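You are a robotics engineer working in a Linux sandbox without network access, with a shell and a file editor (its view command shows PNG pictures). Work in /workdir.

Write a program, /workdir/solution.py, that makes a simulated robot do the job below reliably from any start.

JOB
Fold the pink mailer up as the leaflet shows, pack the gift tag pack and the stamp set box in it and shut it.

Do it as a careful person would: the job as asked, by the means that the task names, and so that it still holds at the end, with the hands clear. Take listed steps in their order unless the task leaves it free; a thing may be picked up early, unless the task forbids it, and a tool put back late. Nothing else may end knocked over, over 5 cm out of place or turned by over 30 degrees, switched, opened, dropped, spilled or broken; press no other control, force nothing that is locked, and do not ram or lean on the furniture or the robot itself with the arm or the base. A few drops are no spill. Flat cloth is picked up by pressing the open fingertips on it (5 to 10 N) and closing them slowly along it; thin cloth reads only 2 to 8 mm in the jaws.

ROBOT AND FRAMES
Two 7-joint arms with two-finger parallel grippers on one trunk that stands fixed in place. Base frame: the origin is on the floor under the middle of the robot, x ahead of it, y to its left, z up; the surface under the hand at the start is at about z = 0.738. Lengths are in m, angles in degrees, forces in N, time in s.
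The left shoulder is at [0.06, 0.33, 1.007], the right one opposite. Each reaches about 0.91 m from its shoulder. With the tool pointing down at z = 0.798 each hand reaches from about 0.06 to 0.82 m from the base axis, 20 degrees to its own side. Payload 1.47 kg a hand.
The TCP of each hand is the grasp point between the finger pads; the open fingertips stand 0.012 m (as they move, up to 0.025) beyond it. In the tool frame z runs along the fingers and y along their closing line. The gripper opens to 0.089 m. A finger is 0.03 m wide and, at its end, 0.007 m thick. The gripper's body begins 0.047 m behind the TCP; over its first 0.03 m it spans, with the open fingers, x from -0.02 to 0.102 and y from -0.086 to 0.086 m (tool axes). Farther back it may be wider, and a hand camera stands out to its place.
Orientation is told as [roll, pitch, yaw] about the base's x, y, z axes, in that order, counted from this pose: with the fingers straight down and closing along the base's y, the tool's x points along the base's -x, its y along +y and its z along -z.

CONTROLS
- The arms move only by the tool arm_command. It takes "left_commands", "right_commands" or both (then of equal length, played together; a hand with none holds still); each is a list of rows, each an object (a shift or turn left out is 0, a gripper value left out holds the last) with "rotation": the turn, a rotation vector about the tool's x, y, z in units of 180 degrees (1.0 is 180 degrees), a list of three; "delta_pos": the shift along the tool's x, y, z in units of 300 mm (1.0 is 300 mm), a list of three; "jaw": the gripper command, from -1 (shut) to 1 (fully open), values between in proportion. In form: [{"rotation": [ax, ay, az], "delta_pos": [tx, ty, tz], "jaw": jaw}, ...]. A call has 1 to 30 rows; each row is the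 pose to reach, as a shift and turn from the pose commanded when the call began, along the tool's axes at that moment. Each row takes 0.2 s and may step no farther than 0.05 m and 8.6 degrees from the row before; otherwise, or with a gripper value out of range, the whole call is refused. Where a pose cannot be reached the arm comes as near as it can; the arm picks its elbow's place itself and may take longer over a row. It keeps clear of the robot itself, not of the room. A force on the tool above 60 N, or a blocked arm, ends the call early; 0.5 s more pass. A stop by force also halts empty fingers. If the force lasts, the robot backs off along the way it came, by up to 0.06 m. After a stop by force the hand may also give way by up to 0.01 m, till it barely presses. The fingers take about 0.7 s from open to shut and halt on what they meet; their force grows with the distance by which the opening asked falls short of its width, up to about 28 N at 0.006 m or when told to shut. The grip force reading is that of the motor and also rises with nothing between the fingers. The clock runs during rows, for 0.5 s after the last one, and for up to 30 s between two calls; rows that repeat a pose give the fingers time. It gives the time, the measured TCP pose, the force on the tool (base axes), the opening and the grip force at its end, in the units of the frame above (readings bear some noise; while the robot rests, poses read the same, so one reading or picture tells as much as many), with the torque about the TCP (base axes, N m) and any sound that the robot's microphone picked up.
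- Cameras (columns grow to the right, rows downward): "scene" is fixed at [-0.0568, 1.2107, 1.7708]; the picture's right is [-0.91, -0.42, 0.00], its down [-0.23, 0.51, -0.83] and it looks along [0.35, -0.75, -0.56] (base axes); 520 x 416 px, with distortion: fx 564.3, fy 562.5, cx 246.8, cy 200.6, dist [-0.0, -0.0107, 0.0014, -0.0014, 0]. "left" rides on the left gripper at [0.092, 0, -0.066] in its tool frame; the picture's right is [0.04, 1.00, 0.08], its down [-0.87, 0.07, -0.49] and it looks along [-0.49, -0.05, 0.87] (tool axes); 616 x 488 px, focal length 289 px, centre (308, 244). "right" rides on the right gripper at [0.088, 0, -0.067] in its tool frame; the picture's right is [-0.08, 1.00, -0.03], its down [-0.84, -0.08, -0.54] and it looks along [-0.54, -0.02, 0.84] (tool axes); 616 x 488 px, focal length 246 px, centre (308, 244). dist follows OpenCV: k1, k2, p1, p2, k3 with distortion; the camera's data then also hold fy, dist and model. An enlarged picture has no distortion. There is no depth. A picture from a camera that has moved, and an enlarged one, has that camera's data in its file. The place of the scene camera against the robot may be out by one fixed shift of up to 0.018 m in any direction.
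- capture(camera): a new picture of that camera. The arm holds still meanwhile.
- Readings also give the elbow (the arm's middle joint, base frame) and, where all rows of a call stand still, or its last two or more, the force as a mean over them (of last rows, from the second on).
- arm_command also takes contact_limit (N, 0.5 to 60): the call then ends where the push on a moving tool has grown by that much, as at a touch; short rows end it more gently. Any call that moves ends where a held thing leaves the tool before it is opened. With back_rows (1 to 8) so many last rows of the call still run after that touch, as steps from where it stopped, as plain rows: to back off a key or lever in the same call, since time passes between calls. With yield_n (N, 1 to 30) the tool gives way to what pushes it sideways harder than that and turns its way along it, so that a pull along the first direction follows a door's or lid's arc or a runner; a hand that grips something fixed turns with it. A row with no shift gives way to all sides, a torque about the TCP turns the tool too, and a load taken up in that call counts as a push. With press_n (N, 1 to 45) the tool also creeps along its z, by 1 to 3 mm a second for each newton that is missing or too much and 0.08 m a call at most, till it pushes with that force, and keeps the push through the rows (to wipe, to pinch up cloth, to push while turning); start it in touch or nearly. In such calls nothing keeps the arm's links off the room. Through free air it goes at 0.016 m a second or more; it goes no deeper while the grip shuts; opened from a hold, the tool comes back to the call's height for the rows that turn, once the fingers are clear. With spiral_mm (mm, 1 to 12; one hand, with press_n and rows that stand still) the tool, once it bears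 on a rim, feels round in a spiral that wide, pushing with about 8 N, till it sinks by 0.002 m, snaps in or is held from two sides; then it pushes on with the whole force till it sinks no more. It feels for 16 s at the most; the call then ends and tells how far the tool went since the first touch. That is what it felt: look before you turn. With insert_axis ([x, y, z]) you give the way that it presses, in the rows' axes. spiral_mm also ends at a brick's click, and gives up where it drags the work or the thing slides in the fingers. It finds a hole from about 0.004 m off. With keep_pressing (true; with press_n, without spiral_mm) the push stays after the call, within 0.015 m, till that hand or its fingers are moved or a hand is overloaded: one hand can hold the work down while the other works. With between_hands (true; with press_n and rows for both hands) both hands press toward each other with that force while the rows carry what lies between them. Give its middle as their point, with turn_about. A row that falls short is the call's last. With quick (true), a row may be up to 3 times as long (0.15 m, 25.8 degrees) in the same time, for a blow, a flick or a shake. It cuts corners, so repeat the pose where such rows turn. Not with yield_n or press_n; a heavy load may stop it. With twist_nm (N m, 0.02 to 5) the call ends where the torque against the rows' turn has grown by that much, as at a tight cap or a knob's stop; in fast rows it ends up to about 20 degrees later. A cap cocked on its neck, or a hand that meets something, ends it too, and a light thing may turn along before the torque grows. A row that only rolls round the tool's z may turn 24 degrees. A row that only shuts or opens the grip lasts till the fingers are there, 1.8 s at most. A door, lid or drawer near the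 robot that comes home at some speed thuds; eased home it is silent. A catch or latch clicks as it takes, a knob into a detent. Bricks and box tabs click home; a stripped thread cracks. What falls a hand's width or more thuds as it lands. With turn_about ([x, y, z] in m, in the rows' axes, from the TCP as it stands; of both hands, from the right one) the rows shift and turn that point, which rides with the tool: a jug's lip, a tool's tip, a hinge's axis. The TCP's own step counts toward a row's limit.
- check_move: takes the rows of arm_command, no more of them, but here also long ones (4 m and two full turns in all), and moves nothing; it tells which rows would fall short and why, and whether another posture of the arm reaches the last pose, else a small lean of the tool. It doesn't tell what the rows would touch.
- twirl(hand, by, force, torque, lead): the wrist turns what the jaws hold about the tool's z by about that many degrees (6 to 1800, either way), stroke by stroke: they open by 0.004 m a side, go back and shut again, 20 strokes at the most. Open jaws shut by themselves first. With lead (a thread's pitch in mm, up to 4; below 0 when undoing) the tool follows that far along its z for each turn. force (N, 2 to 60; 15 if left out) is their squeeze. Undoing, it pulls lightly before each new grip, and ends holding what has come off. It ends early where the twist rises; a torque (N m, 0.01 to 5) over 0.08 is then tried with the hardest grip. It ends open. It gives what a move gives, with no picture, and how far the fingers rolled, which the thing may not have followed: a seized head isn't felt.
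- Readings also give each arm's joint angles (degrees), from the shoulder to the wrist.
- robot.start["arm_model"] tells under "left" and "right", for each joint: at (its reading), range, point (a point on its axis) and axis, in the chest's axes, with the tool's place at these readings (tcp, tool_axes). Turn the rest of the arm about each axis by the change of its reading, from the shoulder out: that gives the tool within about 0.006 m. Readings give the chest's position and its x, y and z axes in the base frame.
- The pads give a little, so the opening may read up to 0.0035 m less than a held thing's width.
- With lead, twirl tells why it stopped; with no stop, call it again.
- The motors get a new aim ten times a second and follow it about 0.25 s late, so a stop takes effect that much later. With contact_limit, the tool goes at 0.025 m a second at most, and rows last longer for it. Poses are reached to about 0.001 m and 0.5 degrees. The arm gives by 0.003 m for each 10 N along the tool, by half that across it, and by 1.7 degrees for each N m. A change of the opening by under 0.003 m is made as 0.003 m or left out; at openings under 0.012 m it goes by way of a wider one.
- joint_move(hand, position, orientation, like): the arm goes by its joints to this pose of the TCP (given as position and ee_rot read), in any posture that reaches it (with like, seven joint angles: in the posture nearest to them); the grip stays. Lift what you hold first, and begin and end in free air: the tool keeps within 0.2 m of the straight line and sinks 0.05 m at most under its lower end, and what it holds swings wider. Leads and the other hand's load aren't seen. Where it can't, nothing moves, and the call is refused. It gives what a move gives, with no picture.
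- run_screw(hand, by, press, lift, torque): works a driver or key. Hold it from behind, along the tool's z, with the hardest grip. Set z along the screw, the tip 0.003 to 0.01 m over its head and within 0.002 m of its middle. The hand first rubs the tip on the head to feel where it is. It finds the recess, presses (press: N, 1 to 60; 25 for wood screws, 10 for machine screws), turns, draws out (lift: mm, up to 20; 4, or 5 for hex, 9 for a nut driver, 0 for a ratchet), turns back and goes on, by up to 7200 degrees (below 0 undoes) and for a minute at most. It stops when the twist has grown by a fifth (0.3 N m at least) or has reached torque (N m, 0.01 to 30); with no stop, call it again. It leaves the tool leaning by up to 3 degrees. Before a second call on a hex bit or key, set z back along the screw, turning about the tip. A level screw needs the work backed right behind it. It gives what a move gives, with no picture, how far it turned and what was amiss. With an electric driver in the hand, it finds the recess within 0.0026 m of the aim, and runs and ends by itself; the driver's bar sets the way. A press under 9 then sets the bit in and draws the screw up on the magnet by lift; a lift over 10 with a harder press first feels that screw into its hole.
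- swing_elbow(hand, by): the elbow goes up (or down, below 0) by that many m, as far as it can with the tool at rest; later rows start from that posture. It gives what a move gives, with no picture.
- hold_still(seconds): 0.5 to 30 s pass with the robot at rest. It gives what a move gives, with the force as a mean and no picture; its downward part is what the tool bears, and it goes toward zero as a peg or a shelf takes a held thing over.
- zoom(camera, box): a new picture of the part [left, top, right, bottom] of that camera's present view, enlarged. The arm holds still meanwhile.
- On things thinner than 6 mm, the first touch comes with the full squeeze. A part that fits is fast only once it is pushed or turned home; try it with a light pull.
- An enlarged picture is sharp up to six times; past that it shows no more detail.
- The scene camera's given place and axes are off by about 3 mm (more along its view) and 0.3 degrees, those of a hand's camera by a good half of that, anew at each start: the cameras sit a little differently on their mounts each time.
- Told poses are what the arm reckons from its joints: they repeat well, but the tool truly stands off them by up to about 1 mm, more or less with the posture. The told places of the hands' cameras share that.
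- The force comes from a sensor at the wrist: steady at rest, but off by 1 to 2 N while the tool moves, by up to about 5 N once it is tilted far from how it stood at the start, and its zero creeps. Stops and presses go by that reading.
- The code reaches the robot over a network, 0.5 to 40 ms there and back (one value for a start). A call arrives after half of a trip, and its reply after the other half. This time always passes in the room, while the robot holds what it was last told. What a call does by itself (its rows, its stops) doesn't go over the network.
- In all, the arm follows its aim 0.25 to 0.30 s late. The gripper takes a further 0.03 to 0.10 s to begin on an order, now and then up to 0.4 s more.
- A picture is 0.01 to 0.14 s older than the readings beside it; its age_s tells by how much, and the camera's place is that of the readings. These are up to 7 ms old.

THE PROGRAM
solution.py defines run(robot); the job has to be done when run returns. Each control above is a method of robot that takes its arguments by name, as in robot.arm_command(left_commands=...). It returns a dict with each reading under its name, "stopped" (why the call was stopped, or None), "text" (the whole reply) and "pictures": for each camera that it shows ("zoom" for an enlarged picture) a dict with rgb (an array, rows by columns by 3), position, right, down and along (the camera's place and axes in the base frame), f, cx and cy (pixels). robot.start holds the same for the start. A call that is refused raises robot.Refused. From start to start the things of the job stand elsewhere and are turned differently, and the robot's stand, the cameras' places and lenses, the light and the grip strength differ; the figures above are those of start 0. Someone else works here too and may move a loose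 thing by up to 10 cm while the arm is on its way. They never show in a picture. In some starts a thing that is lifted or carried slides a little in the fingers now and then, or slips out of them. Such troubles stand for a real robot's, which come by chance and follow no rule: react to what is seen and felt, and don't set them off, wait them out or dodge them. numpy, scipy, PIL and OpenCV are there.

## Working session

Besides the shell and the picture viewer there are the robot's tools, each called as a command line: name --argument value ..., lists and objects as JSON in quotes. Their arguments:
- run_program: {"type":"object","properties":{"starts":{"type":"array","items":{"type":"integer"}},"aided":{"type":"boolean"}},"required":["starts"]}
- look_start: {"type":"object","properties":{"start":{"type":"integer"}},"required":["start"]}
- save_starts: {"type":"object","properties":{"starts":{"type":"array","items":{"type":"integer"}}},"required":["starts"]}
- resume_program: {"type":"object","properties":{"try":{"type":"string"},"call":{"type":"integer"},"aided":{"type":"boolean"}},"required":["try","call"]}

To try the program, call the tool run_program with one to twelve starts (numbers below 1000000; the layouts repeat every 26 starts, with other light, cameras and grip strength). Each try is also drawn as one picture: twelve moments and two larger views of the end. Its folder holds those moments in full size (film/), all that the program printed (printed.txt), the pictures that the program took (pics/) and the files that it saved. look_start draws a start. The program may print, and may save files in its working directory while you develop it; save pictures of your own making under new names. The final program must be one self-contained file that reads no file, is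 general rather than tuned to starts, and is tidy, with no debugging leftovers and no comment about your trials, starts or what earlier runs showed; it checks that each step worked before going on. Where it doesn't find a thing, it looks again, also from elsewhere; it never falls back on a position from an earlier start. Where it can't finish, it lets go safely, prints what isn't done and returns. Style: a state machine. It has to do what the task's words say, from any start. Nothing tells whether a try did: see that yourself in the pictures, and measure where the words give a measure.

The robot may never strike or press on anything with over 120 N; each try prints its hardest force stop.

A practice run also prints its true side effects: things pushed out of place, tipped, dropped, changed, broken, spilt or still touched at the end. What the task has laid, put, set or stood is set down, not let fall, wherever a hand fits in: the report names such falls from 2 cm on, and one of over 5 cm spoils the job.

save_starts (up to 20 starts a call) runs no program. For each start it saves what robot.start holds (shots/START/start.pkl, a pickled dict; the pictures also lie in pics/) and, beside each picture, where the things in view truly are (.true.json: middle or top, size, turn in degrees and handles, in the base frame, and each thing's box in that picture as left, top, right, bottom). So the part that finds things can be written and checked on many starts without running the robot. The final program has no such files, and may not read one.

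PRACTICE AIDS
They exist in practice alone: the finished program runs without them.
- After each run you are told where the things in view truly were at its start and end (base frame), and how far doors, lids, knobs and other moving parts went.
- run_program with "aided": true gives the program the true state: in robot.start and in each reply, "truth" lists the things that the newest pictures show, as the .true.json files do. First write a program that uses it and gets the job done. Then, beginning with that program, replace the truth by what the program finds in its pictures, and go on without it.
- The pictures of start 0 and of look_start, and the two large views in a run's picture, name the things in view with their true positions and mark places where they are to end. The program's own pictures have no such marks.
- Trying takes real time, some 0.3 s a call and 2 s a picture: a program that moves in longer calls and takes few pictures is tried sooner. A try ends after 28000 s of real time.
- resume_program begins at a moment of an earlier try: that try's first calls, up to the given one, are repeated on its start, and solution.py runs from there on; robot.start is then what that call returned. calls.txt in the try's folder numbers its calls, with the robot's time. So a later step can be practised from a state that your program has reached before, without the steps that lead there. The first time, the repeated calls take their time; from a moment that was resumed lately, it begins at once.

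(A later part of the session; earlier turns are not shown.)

```bash
cd /workdir && wc -l src/*.py && ls runs | tail -20
```

```text
    55 src/dev.py
   126 src/eyes.py
    30 src/fake.py
    52 src/head.py
   508 src/job.py
   135 src/job1.py
    83 src/job2.py
   372 src/job_038.py
   133 src/machine.py
    62 src/model.py
   198 src/motion.py
     6 src/r1.py
    22 src/r2.py
     8 src/r3.py
    13 src/r4.py
     7 src/r5.py
    36 src/shim.py
   226 src/vision.py
    16 src/x.py
    16 src/xp.py
    25 src/xp2.py
    31 src/xp3.py
  2160 total
040_start6
041_start6
042_start6
043_start0
043_start1
043_start2
043_start3
044_start3
045_start3
046_start0
047_start4
047_start5
047_start8
048_start4
049_start4
050_start4
051_start11
051_start12
051_start5
051_start9
```

```bash
cd /workdir && cat src/job.py
```

```text
# ---------------------------------------------------------------- working on the mailer

TURN_DEPTH = 170                # how far from the table's edge the blank's hub lies while it is turned
REACH = 670                     # level distance from its shoulder up to which a hand can stand upright
HAND_LENGTH = 290               # from the fingertips to the wrist
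ASIDE = 140                     # how far the mailer is drawn away from a hand that comes in low from the side
GRIP_HEIGHT = 8                 # of the fingertips over an item's bottom
VANTAGES = ((200, 500, 360), (320, 480, 340), (130, 560, 340), (260, 400, 380))


def about_hub(hub, heading):
    return Frame(Frame(hub, heading).to_base(-HUB), heading)


class Worker:
    """The robot at the table.  edge lies on the table's near edge; bench is where the mailer is worked on."""

    def __init__(self, robot):
        self.hands = Hands(robot)
        self.eyes = Eyes(robot, self.hands)
        self.shoulder = {hand: np.array(robot.start['arm_model'][hand]['point'][1][:2]) * 1000 for hand in HANDS}
        self.vantages = itertools.cycle(VANTAGES)
        self.edge = self.bench = self.holder = None
        self.items, self.packed, self.rolled = {}, {}, set()

    @property
    def frame(self):
        return frame_of(self.eyes.state)

    def angle(self, panel):
        return self.eyes.state.get(panel, 0)

    def overhang(self, v):
        return -self.edge.from_base(self.frame.to_base([0, v, 0]))[1]

    def distance(self, hand, point):
        return np.linalg.norm(point[:2] - self.shoulder[hand])

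    def nearer_first(self, point):
        return sorted(HANDS, key=lambda hand: self.distance(hand, point))

    def go(self, hand, *poses, **options):
        return self.hands.move({hand: list(poses)}, **options)

    # looking

    def from_above(self, vantage):
        room = Frame([0, 0, self.eyes.state['z']], 0)
        self.hands.travel({hand: [room.pose(hand, *vantage, 180, near=17)] * 3 for hand in HANDS})
        return self.eyes.views(HANDS)

    def lookout(self, hand):
        u = self.bench.from_base(self.frame.origin)[0] * SIDE[hand]
        folded_up = self.angle(f'{hand} outer wall') / 90
        return self.bench.pose(hand, u + 150, 15, 200 + 30 * folded_up, 270, out=20 + 13 * folded_up)

    def from_the_sides(self):
        free = [hand for hand in HANDS if hand != self.holder]
        self.hands.travel({hand: [self.lookout(hand)] * 3 for hand in free})
        return self.eyes.views(free)

    def watch(self):
        self.eyes.measure(self.from_the_sides()); seen(self, self.eyes.loose)

    @contextlib.contextmanager
    def folding(self, angles):
        """Brackets the strokes that are to leave panels at these angles, and measures what they did."""
        self.eyes.loose = list(angles)
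        yield
        self.eyes.expect(angles=angles)
        self.watch()
        self.eyes.loose = []

    def confirm(self, *hands):
        """A last look before a hand meets the mailer."""
        moved = self.eyes.measure(self.eyes.views(hands)); seen(self)
        if moved > 8:
            raise Trouble('the mailer has been moved')

    def survey(self):
        for hand in HANDS:
            self.hands.raise_elbow(hand)
        views = self.from_above(next(self.vantages))
        self.eyes.find_flat(views)
        self.edge = find_edge(views, self.frame.to_base(HUB))
        if not self.edge:
            raise Trouble("the table's edge is not to be seen")
        depth = np.clip(500 + self.edge.from_base([0, 0, 0])[1], 110, 190)
        self.bench = Frame(self.edge.to_base([0, depth, 0]), self.edge.heading)
        self.eyes.calibrate(views + self.from_the_sides()); log('edge', self.edge.origin, self.edge.heading); seen(self)
        self.items = {name: find_item(views, name, self.frame.origin[2]) for name in ITEMS}

    def locate(self, name):
        """The item as it was last seen.  Where it has been lost, it is searched for."""
        for vantage in VANTAGES:
            self.items[name] = self.items[name] or find_item(self.from_above(vantage), name, self.frame.origin[2])
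            if self.items[name]:
                return self.items[name]
        raise Trouble(f'the {name} is not to be seen')

    # moving the flat blank

    def in_reach(self, hand, pose):
        return 260 < self.distance(hand, pose.point - pose.axes[:, 2] * HAND_LENGTH) < REACH + 20

    def at_rim(self, hand, rim, frames):
        """Poses that keep the shut fingertips at a stretch of the flat blank's rim as it passes through frames.

        The hand leans toward its shoulder where the arm's length asks for it, but never back: it would ride up.
        """
        places = [Frame(frame.to_base(rim[0]), frame.heading + bearing(rim[1]) - 90) for frame in frames]
        halves, poses = round((150 + SIDE[hand] * places[len(places) // 2].heading) / 180), []
        for place in places:
            distance = self.distance(hand, place.origin)
            lean = np.interp(distance, [REACH, REACH + 90], [0, 18])
            out, back, _ = place.from_base([*self.shoulder[hand], 0]) * lean / distance
            poses.append(place.pose(hand, 0, 0, 0, 180 * halves, out=out * SIDE[hand], near=max(-back, 3),
                                    spot=(15.5 * (-1) ** halves, 0, 0)))
        return poses

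    def slide(self, frames, rims, pins):
        """Pushes the flat blank through these frames by its rim, {hand: stretch}, pinned by {hand: pose}."""
        paths = {hand: self.at_rim(hand, rim, frames) for hand, rim in rims.items()}
        beside = {hand: paths[hand][0].but(self.frame.axes @ rims[hand][1] * 8 + Z * 7) for hand in rims}
        self.hands.travel({hand: [pose.but(Z * 100)] * 3 for hand, pose in {**beside, **pins}.items()})
        self.confirm(*HANDS)
        for hand, pose in pins.items():
            self.hands.press(hand, pose, 7)
        self.hands.move({hand: [pose] for hand, pose in beside.items()})
        self.hands.move({hand: [pose] * 8 for hand, pose in beside.items()}, press_n=4)
        height = {hand: (pose.point - pose.tcp + self.hands.pose[hand].tcp)[2] for hand, pose in beside.items()}
        self.eyes.touched(min(height.values())); log('touched', *['%.1f' % h for h in height.values()])
        self.edge.origin[2] = self.bench.origin[2] = self.frame.origin[2]
        self.hands.move({hand: [pose.but(Z * (height[hand] - pose.point[2])) for pose in path + path[-1:]]
                         for hand, path in paths.items()}, stride=8, press_n=4); st(self, 'slid %.0f %s' % (frames[-1].heading - frames[0].heading, {h: n[0][:2] for h, n in rims.items()}))
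        self.hands.lift(*HANDS)
        self.eyes.expect(frames[-1])
        self.watch()

    def swivel(self, turn):
        """Turns the flat blank about a pinned point, as far as one stroke goes, and so draws it to TURN_DEPTH."""
        hub = self.frame.to_base(HUB)
        shift = (self.edge.to_base([0, TURN_DEPTH, 0]) - hub) * [1, 1, 0]
        most = 50 if abs(shift @ self.edge.axes[:, 1]) > 25 else 110
        for angle, share in itertools.product(np.arange(min(abs(turn) + 3, most), 8, -8) * np.sign(turn), (1, 0.4)):
            arm = shift / 2 + np.cross(Z, shift) / 2 / math.tan(math.radians(angle / 2))
            pole = hub + arm * share * CORE / max(np.linalg.norm(arm), CORE)
            frames = [Frame(pole + rotation(Z * part) @ (self.frame.origin - pole), self.frame.heading + part)
                      for part in np.linspace(0, angle, 12)]
            for (spot, normal), hand in itertools.product(RIMS, HANDS):
                track = np.array([frame.to_base(spot + 5 * normal) for frame in frames])
                lever = np.cross(self.frame.axes @ normal, track[0] - pole)[2] * np.sign(turn)
                if (lever > 120 and ((track - pole) @ self.edge.axes[:, 0] * SIDE[hand]).min() > 10
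                        and self.edge.from_base(track)[:, 1].min() > 15
                        and all(self.in_reach(hand, pose) for pose in self.at_rim(hand, (spot, normal), frames))):
                    pin = Frame(pole, self.edge.heading).pose(OTHER[hand], 0, 0, BOARD, 270, out=25, spot=(15, 0, 0))
                    return self.slide(frames, {hand: (spot, normal)}, {OTHER[hand]: pin})
        raise Trouble('the hands cannot reach round the blank')

    def line_up(self):
        """One stroke toward having the front wall hang over the table's edge."""
        turn = wrap(self.edge.heading + 180 - self.frame.heading)
        if abs(turn) > 15:
            return self.swivel(turn)
        start = self.frame.to_base(HUB)
        end = self.edge.to_base([self.edge.from_base(start)[0], 129, 0])
        way = np.sign((start - end) @ self.frame.axes[:, 1])
        frames = [about_hub(start + (end - start) * share, self.frame.heading + turn * share) for share in np.linspace(0, 1, 5)]
        return self.slide(frames, {hand: (np.array([-SIDE[hand] * 175, way * 50, 0]), way * Y) for hand in HANDS}, {})

    # the front and back walls

    def pusher_and_holder(self):
        return sorted(HANDS, key=lambda hand: abs(self.distance(hand, self.edge.to_base([0, 100, 0])) - 510))

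    def crease(self, hand, arc):
        """Holds a wall so far over that it springs back to upright."""
        def reached():
            tcp, axes = self.hands.measured(hand)
            return 180 - math.degrees(math.asin(min((self.frame.from_base(tcp + axes @ [15, 0, 24])[2] - 2.8) / 50, 1)))
        for depth in (2, 4, 5, 6, 7, 8, 9, 10):
            self.go(hand, arc(min(reached() + 5, 150)).but(-Z * depth))
            if reached() > 149 or np.linalg.norm(self.hands.force(hand)) > 32:
                break
        if reached() < 135:
            raise Trouble('the wall did not fold over')
        self.hands.wait(7); st(self, 'held %.0f' % reached())
        self.go(hand, arc(reached()), arc(130), stride=8)

    def sidelong(self, hand):
        """The lean that keeps the wrist of a hand at the table's edge between the bases of the arms."""
        return SIDE[hand] * np.clip(self.edge.to_base([0, -180, 0])[1] * 0.15, -24, 24)

    def fold_front_wall(self):
        pusher, holder = self.pusher_and_holder()
        sidelong = self.sidelong(pusher) - 4

        def tip(v, z, near=33, out=sidelong, u=25):
            return self.frame.turned(180).pose(pusher, u, v, z, 180, out, near, spot=(15, 0, 0))

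        def arc(angle):
            radius = np.interp(angle, [30, 60], [52, 50])
            return tip(-54 - radius * cos(angle), 1.5 + radius * sin(angle),
                       np.interp(angle, [30, 80, 125], [33, 45, 26]), np.interp(angle, [85, 125], [sidelong, 0]))

        def hold(z):
            return self.frame.turned(180).pose(holder, 22, 42, z, 180, near=-14, jaw=65, spot=(14, 0, 0))
        self.hands.travel({pusher: [tip(-128, 170, 20), tip(-128, 70)], holder: [self.hands.pose[holder], *[hold(40)] * 3]})
        self.confirm(*HANDS)
        self.hands.press(holder, hold(3), 24); st(self, 'press')
        with self.folding({'front wall': 88, 'left front ear': -20, 'right front ear': -20}):
            self.go(pusher, tip(-124, -14), *map(arc, range(-16, 135, 15)), stride=20); st(self, 'folded')
            self.crease(pusher, arc)
            self.go(pusher, arc(115), arc(95), arc(76), tip(-105, 90), tip(-110, 120, 12, 0, 115))
            self.hands.lift(holder)
            self.go(holder, hold(110))

    def wall_grip(self, hand, angle, jaw, height=28, out=20, frame=None):
        return (frame or self.frame).pose(hand, 33, 54 + height * cos(angle), 1.5 + height * sin(angle), 270,
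                                          out=out, near=angle - 90, jaw=jaw)

    def grip_front_wall(self, hand, **how):
        def at(jaw, height=28):
            return self.wall_grip(hand, self.angle('front wall'), jaw, height, **how)
        self.hands.travel({hand: [at(40, 90)] * 3})
        self.confirm(*HANDS)
        self.holder = hand
        self.go(hand, at(40), at(0), at(0)); st(self, 'gripped %.1f' % self.hands.opening(hand))
        if not 0.8 < self.hands.opening(hand) < 6:
            raise Trouble('the front wall is not between the fingers')

    def leave_front_wall(self, angle=87, out=20):
        hand, self.holder = self.holder, None
        if hand:
            self.go(hand, *[self.wall_grip(hand, angle, jaw, height, out)
                            for jaw, height in ((0, 28), (40, 28), (40, 28), (40, 90))]); st(self, 'left')
            self.watch()

    def turn_round(self):
        """Drags the blank round by its front wall till the lid hangs over the table's edge."""
        hand, idle = self.nearer_first(self.edge.to_base([0, 290, 0]))
        heading = wrap(self.frame.heading - 90 * SIDE[hand]) + 90 * SIDE[hand]
        self.hands.travel({idle: [self.lookout(idle).but(self.bench.axes[:, 0] * SIDE[idle] * 130)]})
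        self.grip_front_wall(hand, out=0, frame=Frame(self.frame.origin, heading))
        overhang = np.interp(-self.edge.from_base([0, 0, 0])[1], [330, 450], [32, 70])
        frames = [about_hub(self.edge.to_base([0, TURN_DEPTH, 0]), part) for part in np.linspace(heading, self.edge.heading, 24)]
        frames.append(about_hub(self.edge.to_base([0, 227 - overhang, 0]), self.edge.heading))
        self.go(hand, *[self.wall_grip(hand, 100, 0, out=0, frame=frame) for frame in frames], swing=8.5, holding=True); st(self, 'turned')
        self.eyes.expect(frames[-1])
        self.leave_front_wall(92, out=0)

    def fold_back_wall(self):
        """The push begins under the tuck flap.  It draws in only once the lid is steep, or the lid's crease would give."""
        pusher, holder = self.pusher_and_holder()
        sidelong = self.sidelong(pusher) + 4

        def tip(v, z, u=-50, near=50, out=0):
            return self.frame.pose(pusher, u, v, z, 180, out, near, spot=(15, 0, 0))

        def arc(angle):
            radius = np.interp(angle, [0, 30, 60, 82, 92, 105, 115, 125], [204, 207, 206, 185, 150, 100, 70, 50])
            return tip(-54 - radius * cos(angle), 1.5 + radius * sin(angle), np.interp(angle, [90, 115], [-30, -50]),
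                       np.interp(angle, [30, 65, 100, 130], [33, 50, 50, 26]), np.interp(angle, [70, 115], [sidelong, 0]))

        def hold(z, u=164):
            return self.frame.pose(holder, u, 8, z, 270, out=35, jaw=55, spot=(15, 0, 0))
        self.hands.travel({pusher: [tip(-270, 130, 30, 20, sidelong / 2), tip(-286, 60, -30, 33, sidelong)],
                           holder: [hold(130), *[hold(90)] * 3]})
        self.confirm(*HANDS)
        self.hands.press(holder, hold(3), 22); st(self, 'press side')
        with self.folding({'back wall': 88, 'left back ear': -20, 'right back ear': -20}):
            self.go(pusher, tip(-283, -15, -30, 33, sidelong), arc(-4.5), *map(arc, range(8, 83, 8))); st(self, 'upright')
            self.go(pusher, *map(arc, (82, 92, 105, 115, 125, 130)), stride=20); st(self, 'folded')
            self.crease(pusher, arc)
            self.go(pusher, tip(-38, 46), tip(-58, 48), tip(-100, 48), tip(-170, 90, 30, 15)); st(self, 'released')
            self.hands.lift(holder)
            self.go(holder, hold(100, 185))
            self.hands.travel({pusher: [tip(-160, 140, 180, 10), self.frame.pose(pusher, 220, -90, 170, 200, near=10)]})

    # the ears and the side walls

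    def hold(self, hand, aside=0):
        """Takes the mailer by its front wall and sets it on the bench, so far toward this hand's side."""
        if self.holder != hand:
            self.leave_front_wall()
            self.grip_front_wall(hand)
        self.eyes.expect(Frame(self.bench.to_base([SIDE[hand] * aside, 0, 0]), self.bench.heading), {'front wall': 88})
        self.hands.move({hand: [self.wall_grip(hand, 88, 0)], OTHER[hand]: [self.lookout(OTHER[hand])] * 3}, holding=True)
        self.hands.raise_elbow(OTHER[hand]); st(self, 'held')
        self.confirm(OTHER[hand])

    def fold_ears(self, pusher):
        def tip(u, v, z=24):
            return self.frame.pose(pusher, u, v, z, 180, out=np.interp(u, [110, 160], [55, 42]))
        self.hold(OTHER[pusher])
        self.hands.travel({pusher: [tip(160, 0, 60)]})
        stroke = [(160, 112), (110, 112), (118, 88), (118, 70), (110, 45), (93, 23), (75, 9), (60, 13), (55, 21)]
        with self.folding({f'{pusher} back ear': 85, f'{pusher} front ear': 85}):
            for way in (-1, 1):
                self.go(pusher, tip(160, 0, 30), *[tip(u, way * v) for u, v in stroke]); st(self, 'ear folded')
                self.hands.wait(2)
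                self.go(pusher, tip(60, way * 13), tip(110, way * 13))
            self.go(pusher, tip(160, 0, 60))

    def raise_back_wall(self, pusher):
        """Pushes the lid upright by its wing, so that the back ear fits under the side wall's top."""
        def tip(u, v):
            return self.frame.pose(pusher, u, v, 125, 180, out=55)
        self.hands.travel({pusher: [tip(165, 0), tip(165, -115)]})
        self.go(pusher, tip(112, -115), *[tip(112, -58)] * 3, tip(112, -80), tip(170, -80)); st(self, 'lid pushed')
        self.eyes.expect(angles={'back wall': 88})

    def roll_side_wall(self, pusher):
        """Rolls a side wall over the ears.  Returns whether its tabs clicked home and it bears a finger."""
        holder = OTHER[pusher]

        def tip(u, z, out=45, jaw=0):
            return self.frame.pose(pusher, u, 4, z, 180, out=out, near=-5, jaw=jaw, spot=(0, 0, 1))

        def arc(angle, radius=106, **how):
            return tip(88.3 + radius * cos(angle), 1.5 + radius * sin(angle), **how)

        def pinch(u, z):
            return tip(u, z, -8, 96.5 - u)
        self.hold(holder, 50 if self.angle(f'{holder} outer wall') > 80 else 0)
        self.raise_back_wall(pusher)
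        self.hands.heard = ''
        panels = self.eyes.loose = [f'{pusher} {part}' for part in ('outer wall', 'wall top', 'inner wall')]
        if pusher in self.rolled:
            self.go(pusher, tip(165, 110), tip(115, 78, 36, 54), tip(60, 74, 30, 54), tip(52, 66, 24, 52)); st(self, 'level')
        else:
            tipped = self.wall_grip(holder, 88, 0).swung(self.frame.to_base([SIDE[holder] * 89, 0, 0]),
                                                         self.frame.axes[:, 1] * SIDE[holder] * 9)
            self.hands.move({holder: [tipped], pusher: [tip(234, 70, 36), tip(234, 9, 36)]}, holding=True); st(self, 'lifted')
            self.go(pusher, tip(196, 9), holding=True)
            self.hands.move({holder: [self.wall_grip(holder, 89, 0)], pusher: [arc(12), arc(20)]}, holding=True); st(self, 'lowered')
            self.go(pusher, arc(32), arc(45), arc(60, 100), arc(75, 98, out=42, jaw=25), arc(88, 96, out=40, jaw=50),
                    tip(74, 94, 36, 54), tip(60, 82, 30, 54), tip(52, 66, 24, 54)); st(self, 'level')
            self.rolled.add(pusher)
        self.go(pusher, tip(50, 53, 16, 50), tip(48, 40, 7, 46), tip(48, 27, -3, 45), pinch(55.5, 19), pinch(61, 15), stride=8); st(self, 'down')
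        for _ in range(4):
            self.go(pusher, pinch(69, 19), *[pinch(80, 21)] * 3, stride=2.5); st(self, 'g')
            self.go(pusher, pinch(80.5, 14.5), *[tip(82, 13, -8, 12)] * 2); st(self, 'i')
            self.go(pusher, *[pinch(66, 15)] * 3); st(self, 'j')
            if 'click' in self.hands.heard:
                break
        self.go(pusher, tip(70, 16, 0, 30), tip(70, 80, 0, 30), tip(85, 80, 0, 0))
        self.hands.press(pusher, tip(85, 66, 0, 0), 15); st(self, 'pressed %.0f' % self.frame.from_base(self.hands.pose[pusher].point)[2])
        latched = 'click' in self.hands.heard and self.frame.from_base(self.hands.pose[pusher].point)[2] > 56
        self.hands.lift(pusher)
        self.go(pusher, tip(85, 90, 0, 0), tip(130, 120, 10, 0))
        self.eyes.expect(angles=zip(panels, (90, 90, 90) if latched else (50, 52, 62)))
        self.eyes.expect(angles={f'{pusher} front ear': 90, f'{pusher} back ear': 90})
        self.eyes.loose = [] if latched else panels[:1]
        return latched

    # the items

    def take(self, name):
        """Grips an item across its width.  Returns the hand and the item."""
        def at(z, jaw):
            return item.frame.pose(hand, 0, 0, z, 180, near=-5, jaw=item.width + jaw)
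        item = self.locate(name)
        hand = 'right' if self.bench.from_base(item.frame.origin)[0] > 0 else 'left'
        for _ in range(3):
            self.hands.travel({hand: [at(200, 26)]})
            self.hands.travel({hand: [at(70, 26)] * 4})
            aim, item = item, find_item(self.eyes.views([hand]), name, self.frame.origin[2])
            self.items[name] = item; seen_item(self, name, item)
            if not item:
                raise Trouble(f'the {name} is no longer where it was')
            item.frame = aim.frame.moved(item.frame.origin, wrap(item.frame.heading - aim.frame.heading, 180))
            if np.abs(item.corners() - aim.corners()).max() < 25:
                break
        self.go(hand, at(30, 26))
        if not self.go(hand, at(GRIP_HEIGHT + 3, 26), stride=5, contact_limit=8):
            raise Trouble(f'a finger met something beside the {name}')
        self.go(hand, *[at(GRIP_HEIGHT, -4)] * 3); st(self, 'gripped %.0f' % self.hands.reply[hand + '_finger_force'])
        if not -3 < self.hands.opening(hand) - item.width < 6:
            raise Trouble(f'the {name} is not between the fingers')
        self.hands.load[hand] = self.hands.pose[hand]
        return hand, item

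    def set_down(self, hand, pose):
        """Lowers the item in this hand till it rests, which it should at this pose, and lets go of it."""
        self.go(hand, pose.but(-Z * 4), stride=4, contact_limit=4.5, holding=True); st(self, 'down %.0f' % (self.hands.pose[hand].point[2] - pose.point[2]))
        here = self.hands.pose[hand].but(Z, jaw=pose.jaw + 9)
        if here.point[2] > pose.point[2] + ITEM_HEIGHT + 3:
            raise Trouble('the item met something on its way down')
        del self.hands.load[hand]
        self.go(hand, here, here, here, here.but(Z * 100))

    def way_out(self, name):
        """The shift that takes this item out of the circle that the blank sweeps as it is turned."""
        u, v, _ = self.edge.from_base(self.locate(name).corners()).T
        lack = np.sqrt(np.maximum((SWEEP + 8) ** 2 - (v - TURN_DEPTH) ** 2, 0)) - u * np.sign(u.sum())
        return self.edge.axes[:, 0] * np.sign(u.sum()) * max(lack.max(), 0)

    def clear(self, name):
        hand, item = self.take(name)
        held = self.hands.pose[hand]
        shift = self.way_out(name) + self.edge.axes[:, 0] * SIDE[hand] * 6
        self.go(hand, held.but(Z * 6), held.but(Z * 6 + shift), holding=True)
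        self.set_down(hand, held.but(shift))
        self.items[name] = find_item(self.eyes.views([hand]), name, self.frame.origin[2])
        self.watch()

    def look_inside(self, hand, name):
        """Notes the item as packed where it lies in the mailer, clear of where the wings and the tuck flap go."""
        item = self.items[name] = find_item(self.eyes.views([hand]), name, self.frame.origin[2] + BOARD); seen_item(self, name, item)
        if item and (np.abs(self.frame.from_base(item.corners())[:, :2] - [0, -4]) < [73, 54]).all():
            self.packed[name] = self.frame.from_base(item.frame.origin)[0]

    def pack(self, name):
        self.leave_front_wall()
        hand, item = self.take(name)
        held = self.hands.pose[hand]
        way = -1 if any(u * SIDE[hand] > 0 for u in self.packed.values()) else 1
        self.eyes.measure(self.eyes.views([OTHER[hand]]))
        self.eyes.filled = True

        def put(height, slid=0):
            return self.frame.pose(hand, way * (58 - item.width / 2), item.length / 2 - 48 - slid, GRIP_HEIGHT + height,
                                   180, out=-6 * way, near=-9, jaw=held.jaw)
        self.go(hand, held.but(Z * 80), put(82, -15), put(77), put(77), holding=True); st(self, 'above')
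        carried = find_item(self.eyes.views([hand]), name, self.frame.origin[2] + 77); seen_item(self, name, carried)
        slid = (carried.frame.origin - put(77).point) @ self.frame.axes[:, 1] + 4 if carried else 0; log('slid %.1f' % slid)
        slid -= np.clip(slid, -3, 3)
        self.confirm(hand)
        self.go(hand, put(72, slid), holding=True)
        self.set_down(hand, put(BOARD, slid))
        self.go(hand, *[self.frame.pose(hand, 0, -8, 125, 180, near=-3, jaw=70)] * 3)
        self.look_inside(hand, name)
        self.watch()

    # the lid

    def fold_tuck(self, pusher):
        def on_tuck(angle, u=44, jaw=0):
            upright = self.frame.pose(pusher, u, -58, 178 + u * .36, 90, out=70, jaw=jaw)
            return upright.swung(self.frame.to_base([0, -58, 166.5]), self.frame.axes[:, 0] * -angle)
        self.hold(OTHER[pusher], ASIDE)
        self.hands.travel({pusher: [on_tuck(0, 130, 70)] * 2})
        with self.folding({'tuck flap': 62}):
            self.go(pusher, on_tuck(0, jaw=70), *[on_tuck(0)] * 3); st(self, 'tuck gripped')
            self.go(pusher, *map(on_tuck, np.linspace(0, 122, 12))); st(self, 'tuck folded')
            self.go(pusher, *map(on_tuck, np.linspace(122, 66, 5)), *[on_tuck(66, jaw=40)] * 2, on_tuck(66, 130, 40))

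    def fold_wing(self, pusher):
        def tip(u, v, jaw=0, z=118):
            return self.frame.pose(pusher, u, v - 56, z, 90, out=72, jaw=jaw, spot=(0, 0, -1))
        self.hold(OTHER[pusher], ASIDE)
        self.hands.travel({pusher: [tip(160, 0, z=175), tip(145, -40, z=160)]})
        with self.folding({f'{pusher} lid wing': 92}):
            self.go(pusher, tip(112, -40), tip(112, -5), tip(107, 14, 25), tip(95, 28, 50), tip(77, 34, 60)); st(self, 'wing up')
            self.go(pusher, tip(55, 27, 50), tip(45, 18, 30), *[tip(45, 11, 13)] * 2); st(self, 'wing pinched')
            self.hands.wait(3)
            self.go(pusher, tip(50, 25, 45), tip(75, 30, 50), tip(120, 30, 50))

    def shut(self):
        """Closes the lid with the tuck flap caged between the fingers, against the other hand as a stop."""
        pusher, holder = self.nearer_first(self.bench.origin)
        self.hold(self.holder or pusher)
        self.leave_front_wall()

        def behind(u, v, z):
            place = Frame(self.frame.to_base([SIDE[holder] * u, v, 0]), self.frame.heading - SIDE[holder] * 24)
            return place.pose(holder, 0, 0, z, 180, out=55, spot=(15.5, 0, 0))

        def cage(lid, tuck, near=0, lift=0, jaw=None):
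            v = 104.6 * sin(lid) + 30 * sin(lid + tuck) - 1.5 * cos(lid + tuck)
            z = 104.6 * cos(lid) + 30 * cos(lid + tuck) + 1.5 * sin(lid + tuck)
            jaw = jaw or (v * cos(lid) - z * sin(lid) + 1.5) / cos(lid + near)
            return self.frame.pose(pusher, 0, v - 54, z + 62.3 + lift, 270, near=near, jaw=jaw, spot=(0, 0, 1))

        def top(v, z, jaw=75, near=-5):
            return self.frame.pose(pusher, 0, v, z, 270, near=near, jaw=jaw, spot=(0, 0, -1))
        self.hands.travel({holder: [behind(190, -20, 170), behind(170, -90, 120), *[behind(120, -90, 60)] * 2]})
        self.confirm(pusher)
        self.go(holder, behind(0, -80, 35), behind(0, -57, 35)); st(self, 'behind')
        self.hands.travel({pusher: [self.lookout(pusher).but(jaw=65), *[cage(0, 60, lift=45, jaw=65)] * 2]})
        with self.folding({'lid': 91, 'tuck flap': 90}):
            self.go(pusher, cage(-2, 60, jaw=65), cage(3, 85, jaw=65), cage(10, 105, jaw=55), cage(12, 107), stride=15); st(self, 'caged')
            self.go(pusher, cage(20, 112), cage(32, 118), cage(45, 123, -5), stride=15); st(self, 'half')
            self.go(pusher, cage(58, 125, -10), stride=15); st(self, 'over')
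            self.go(pusher, cage(69, 122, -12), stride=10); st(self, 'entered')
            self.go(pusher, top(-4, 76), stride=3); st(self, 'in')
            self.go(pusher, top(-3, 65), stride=10); st(self, 'down')
            self.go(pusher, top(-2, 90), top(35, 90, 0, 0)); st(self, 'up')
            self.hands.press(pusher, top(35, 64, 0, 0), 10); st(self, 'pressed %.0f' % self.frame.from_base(self.hands.pose[pusher].point)[2])
            self.hands.lift(pusher)
            self.go(pusher, top(35, 130, 0, 0))
            self.go(holder, behind(0, -80, 35), behind(120, -90, 110))

    # letting go

    def let_go(self):
        """Puts back what is carried, opens the fingers and draws both hands back and up."""
        for hand, taken in list(self.hands.load.items()):
            if self.hands.opening(hand) > taken.jaw + 1:
                rise = max(self.hands.pose[hand].point[2] - taken.point[2], 0)
                self.go(hand, self.hands.pose[hand].but(Z * (80 - rise)), taken.but(Z * 80), taken.but(Z * 25))
                self.set_down(hand, taken)
        self.hands.load, self.holder = {}, None
        for hand in HANDS:
            self.hands.draw_back(hand, self.frame.origin[2] + 200)
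```

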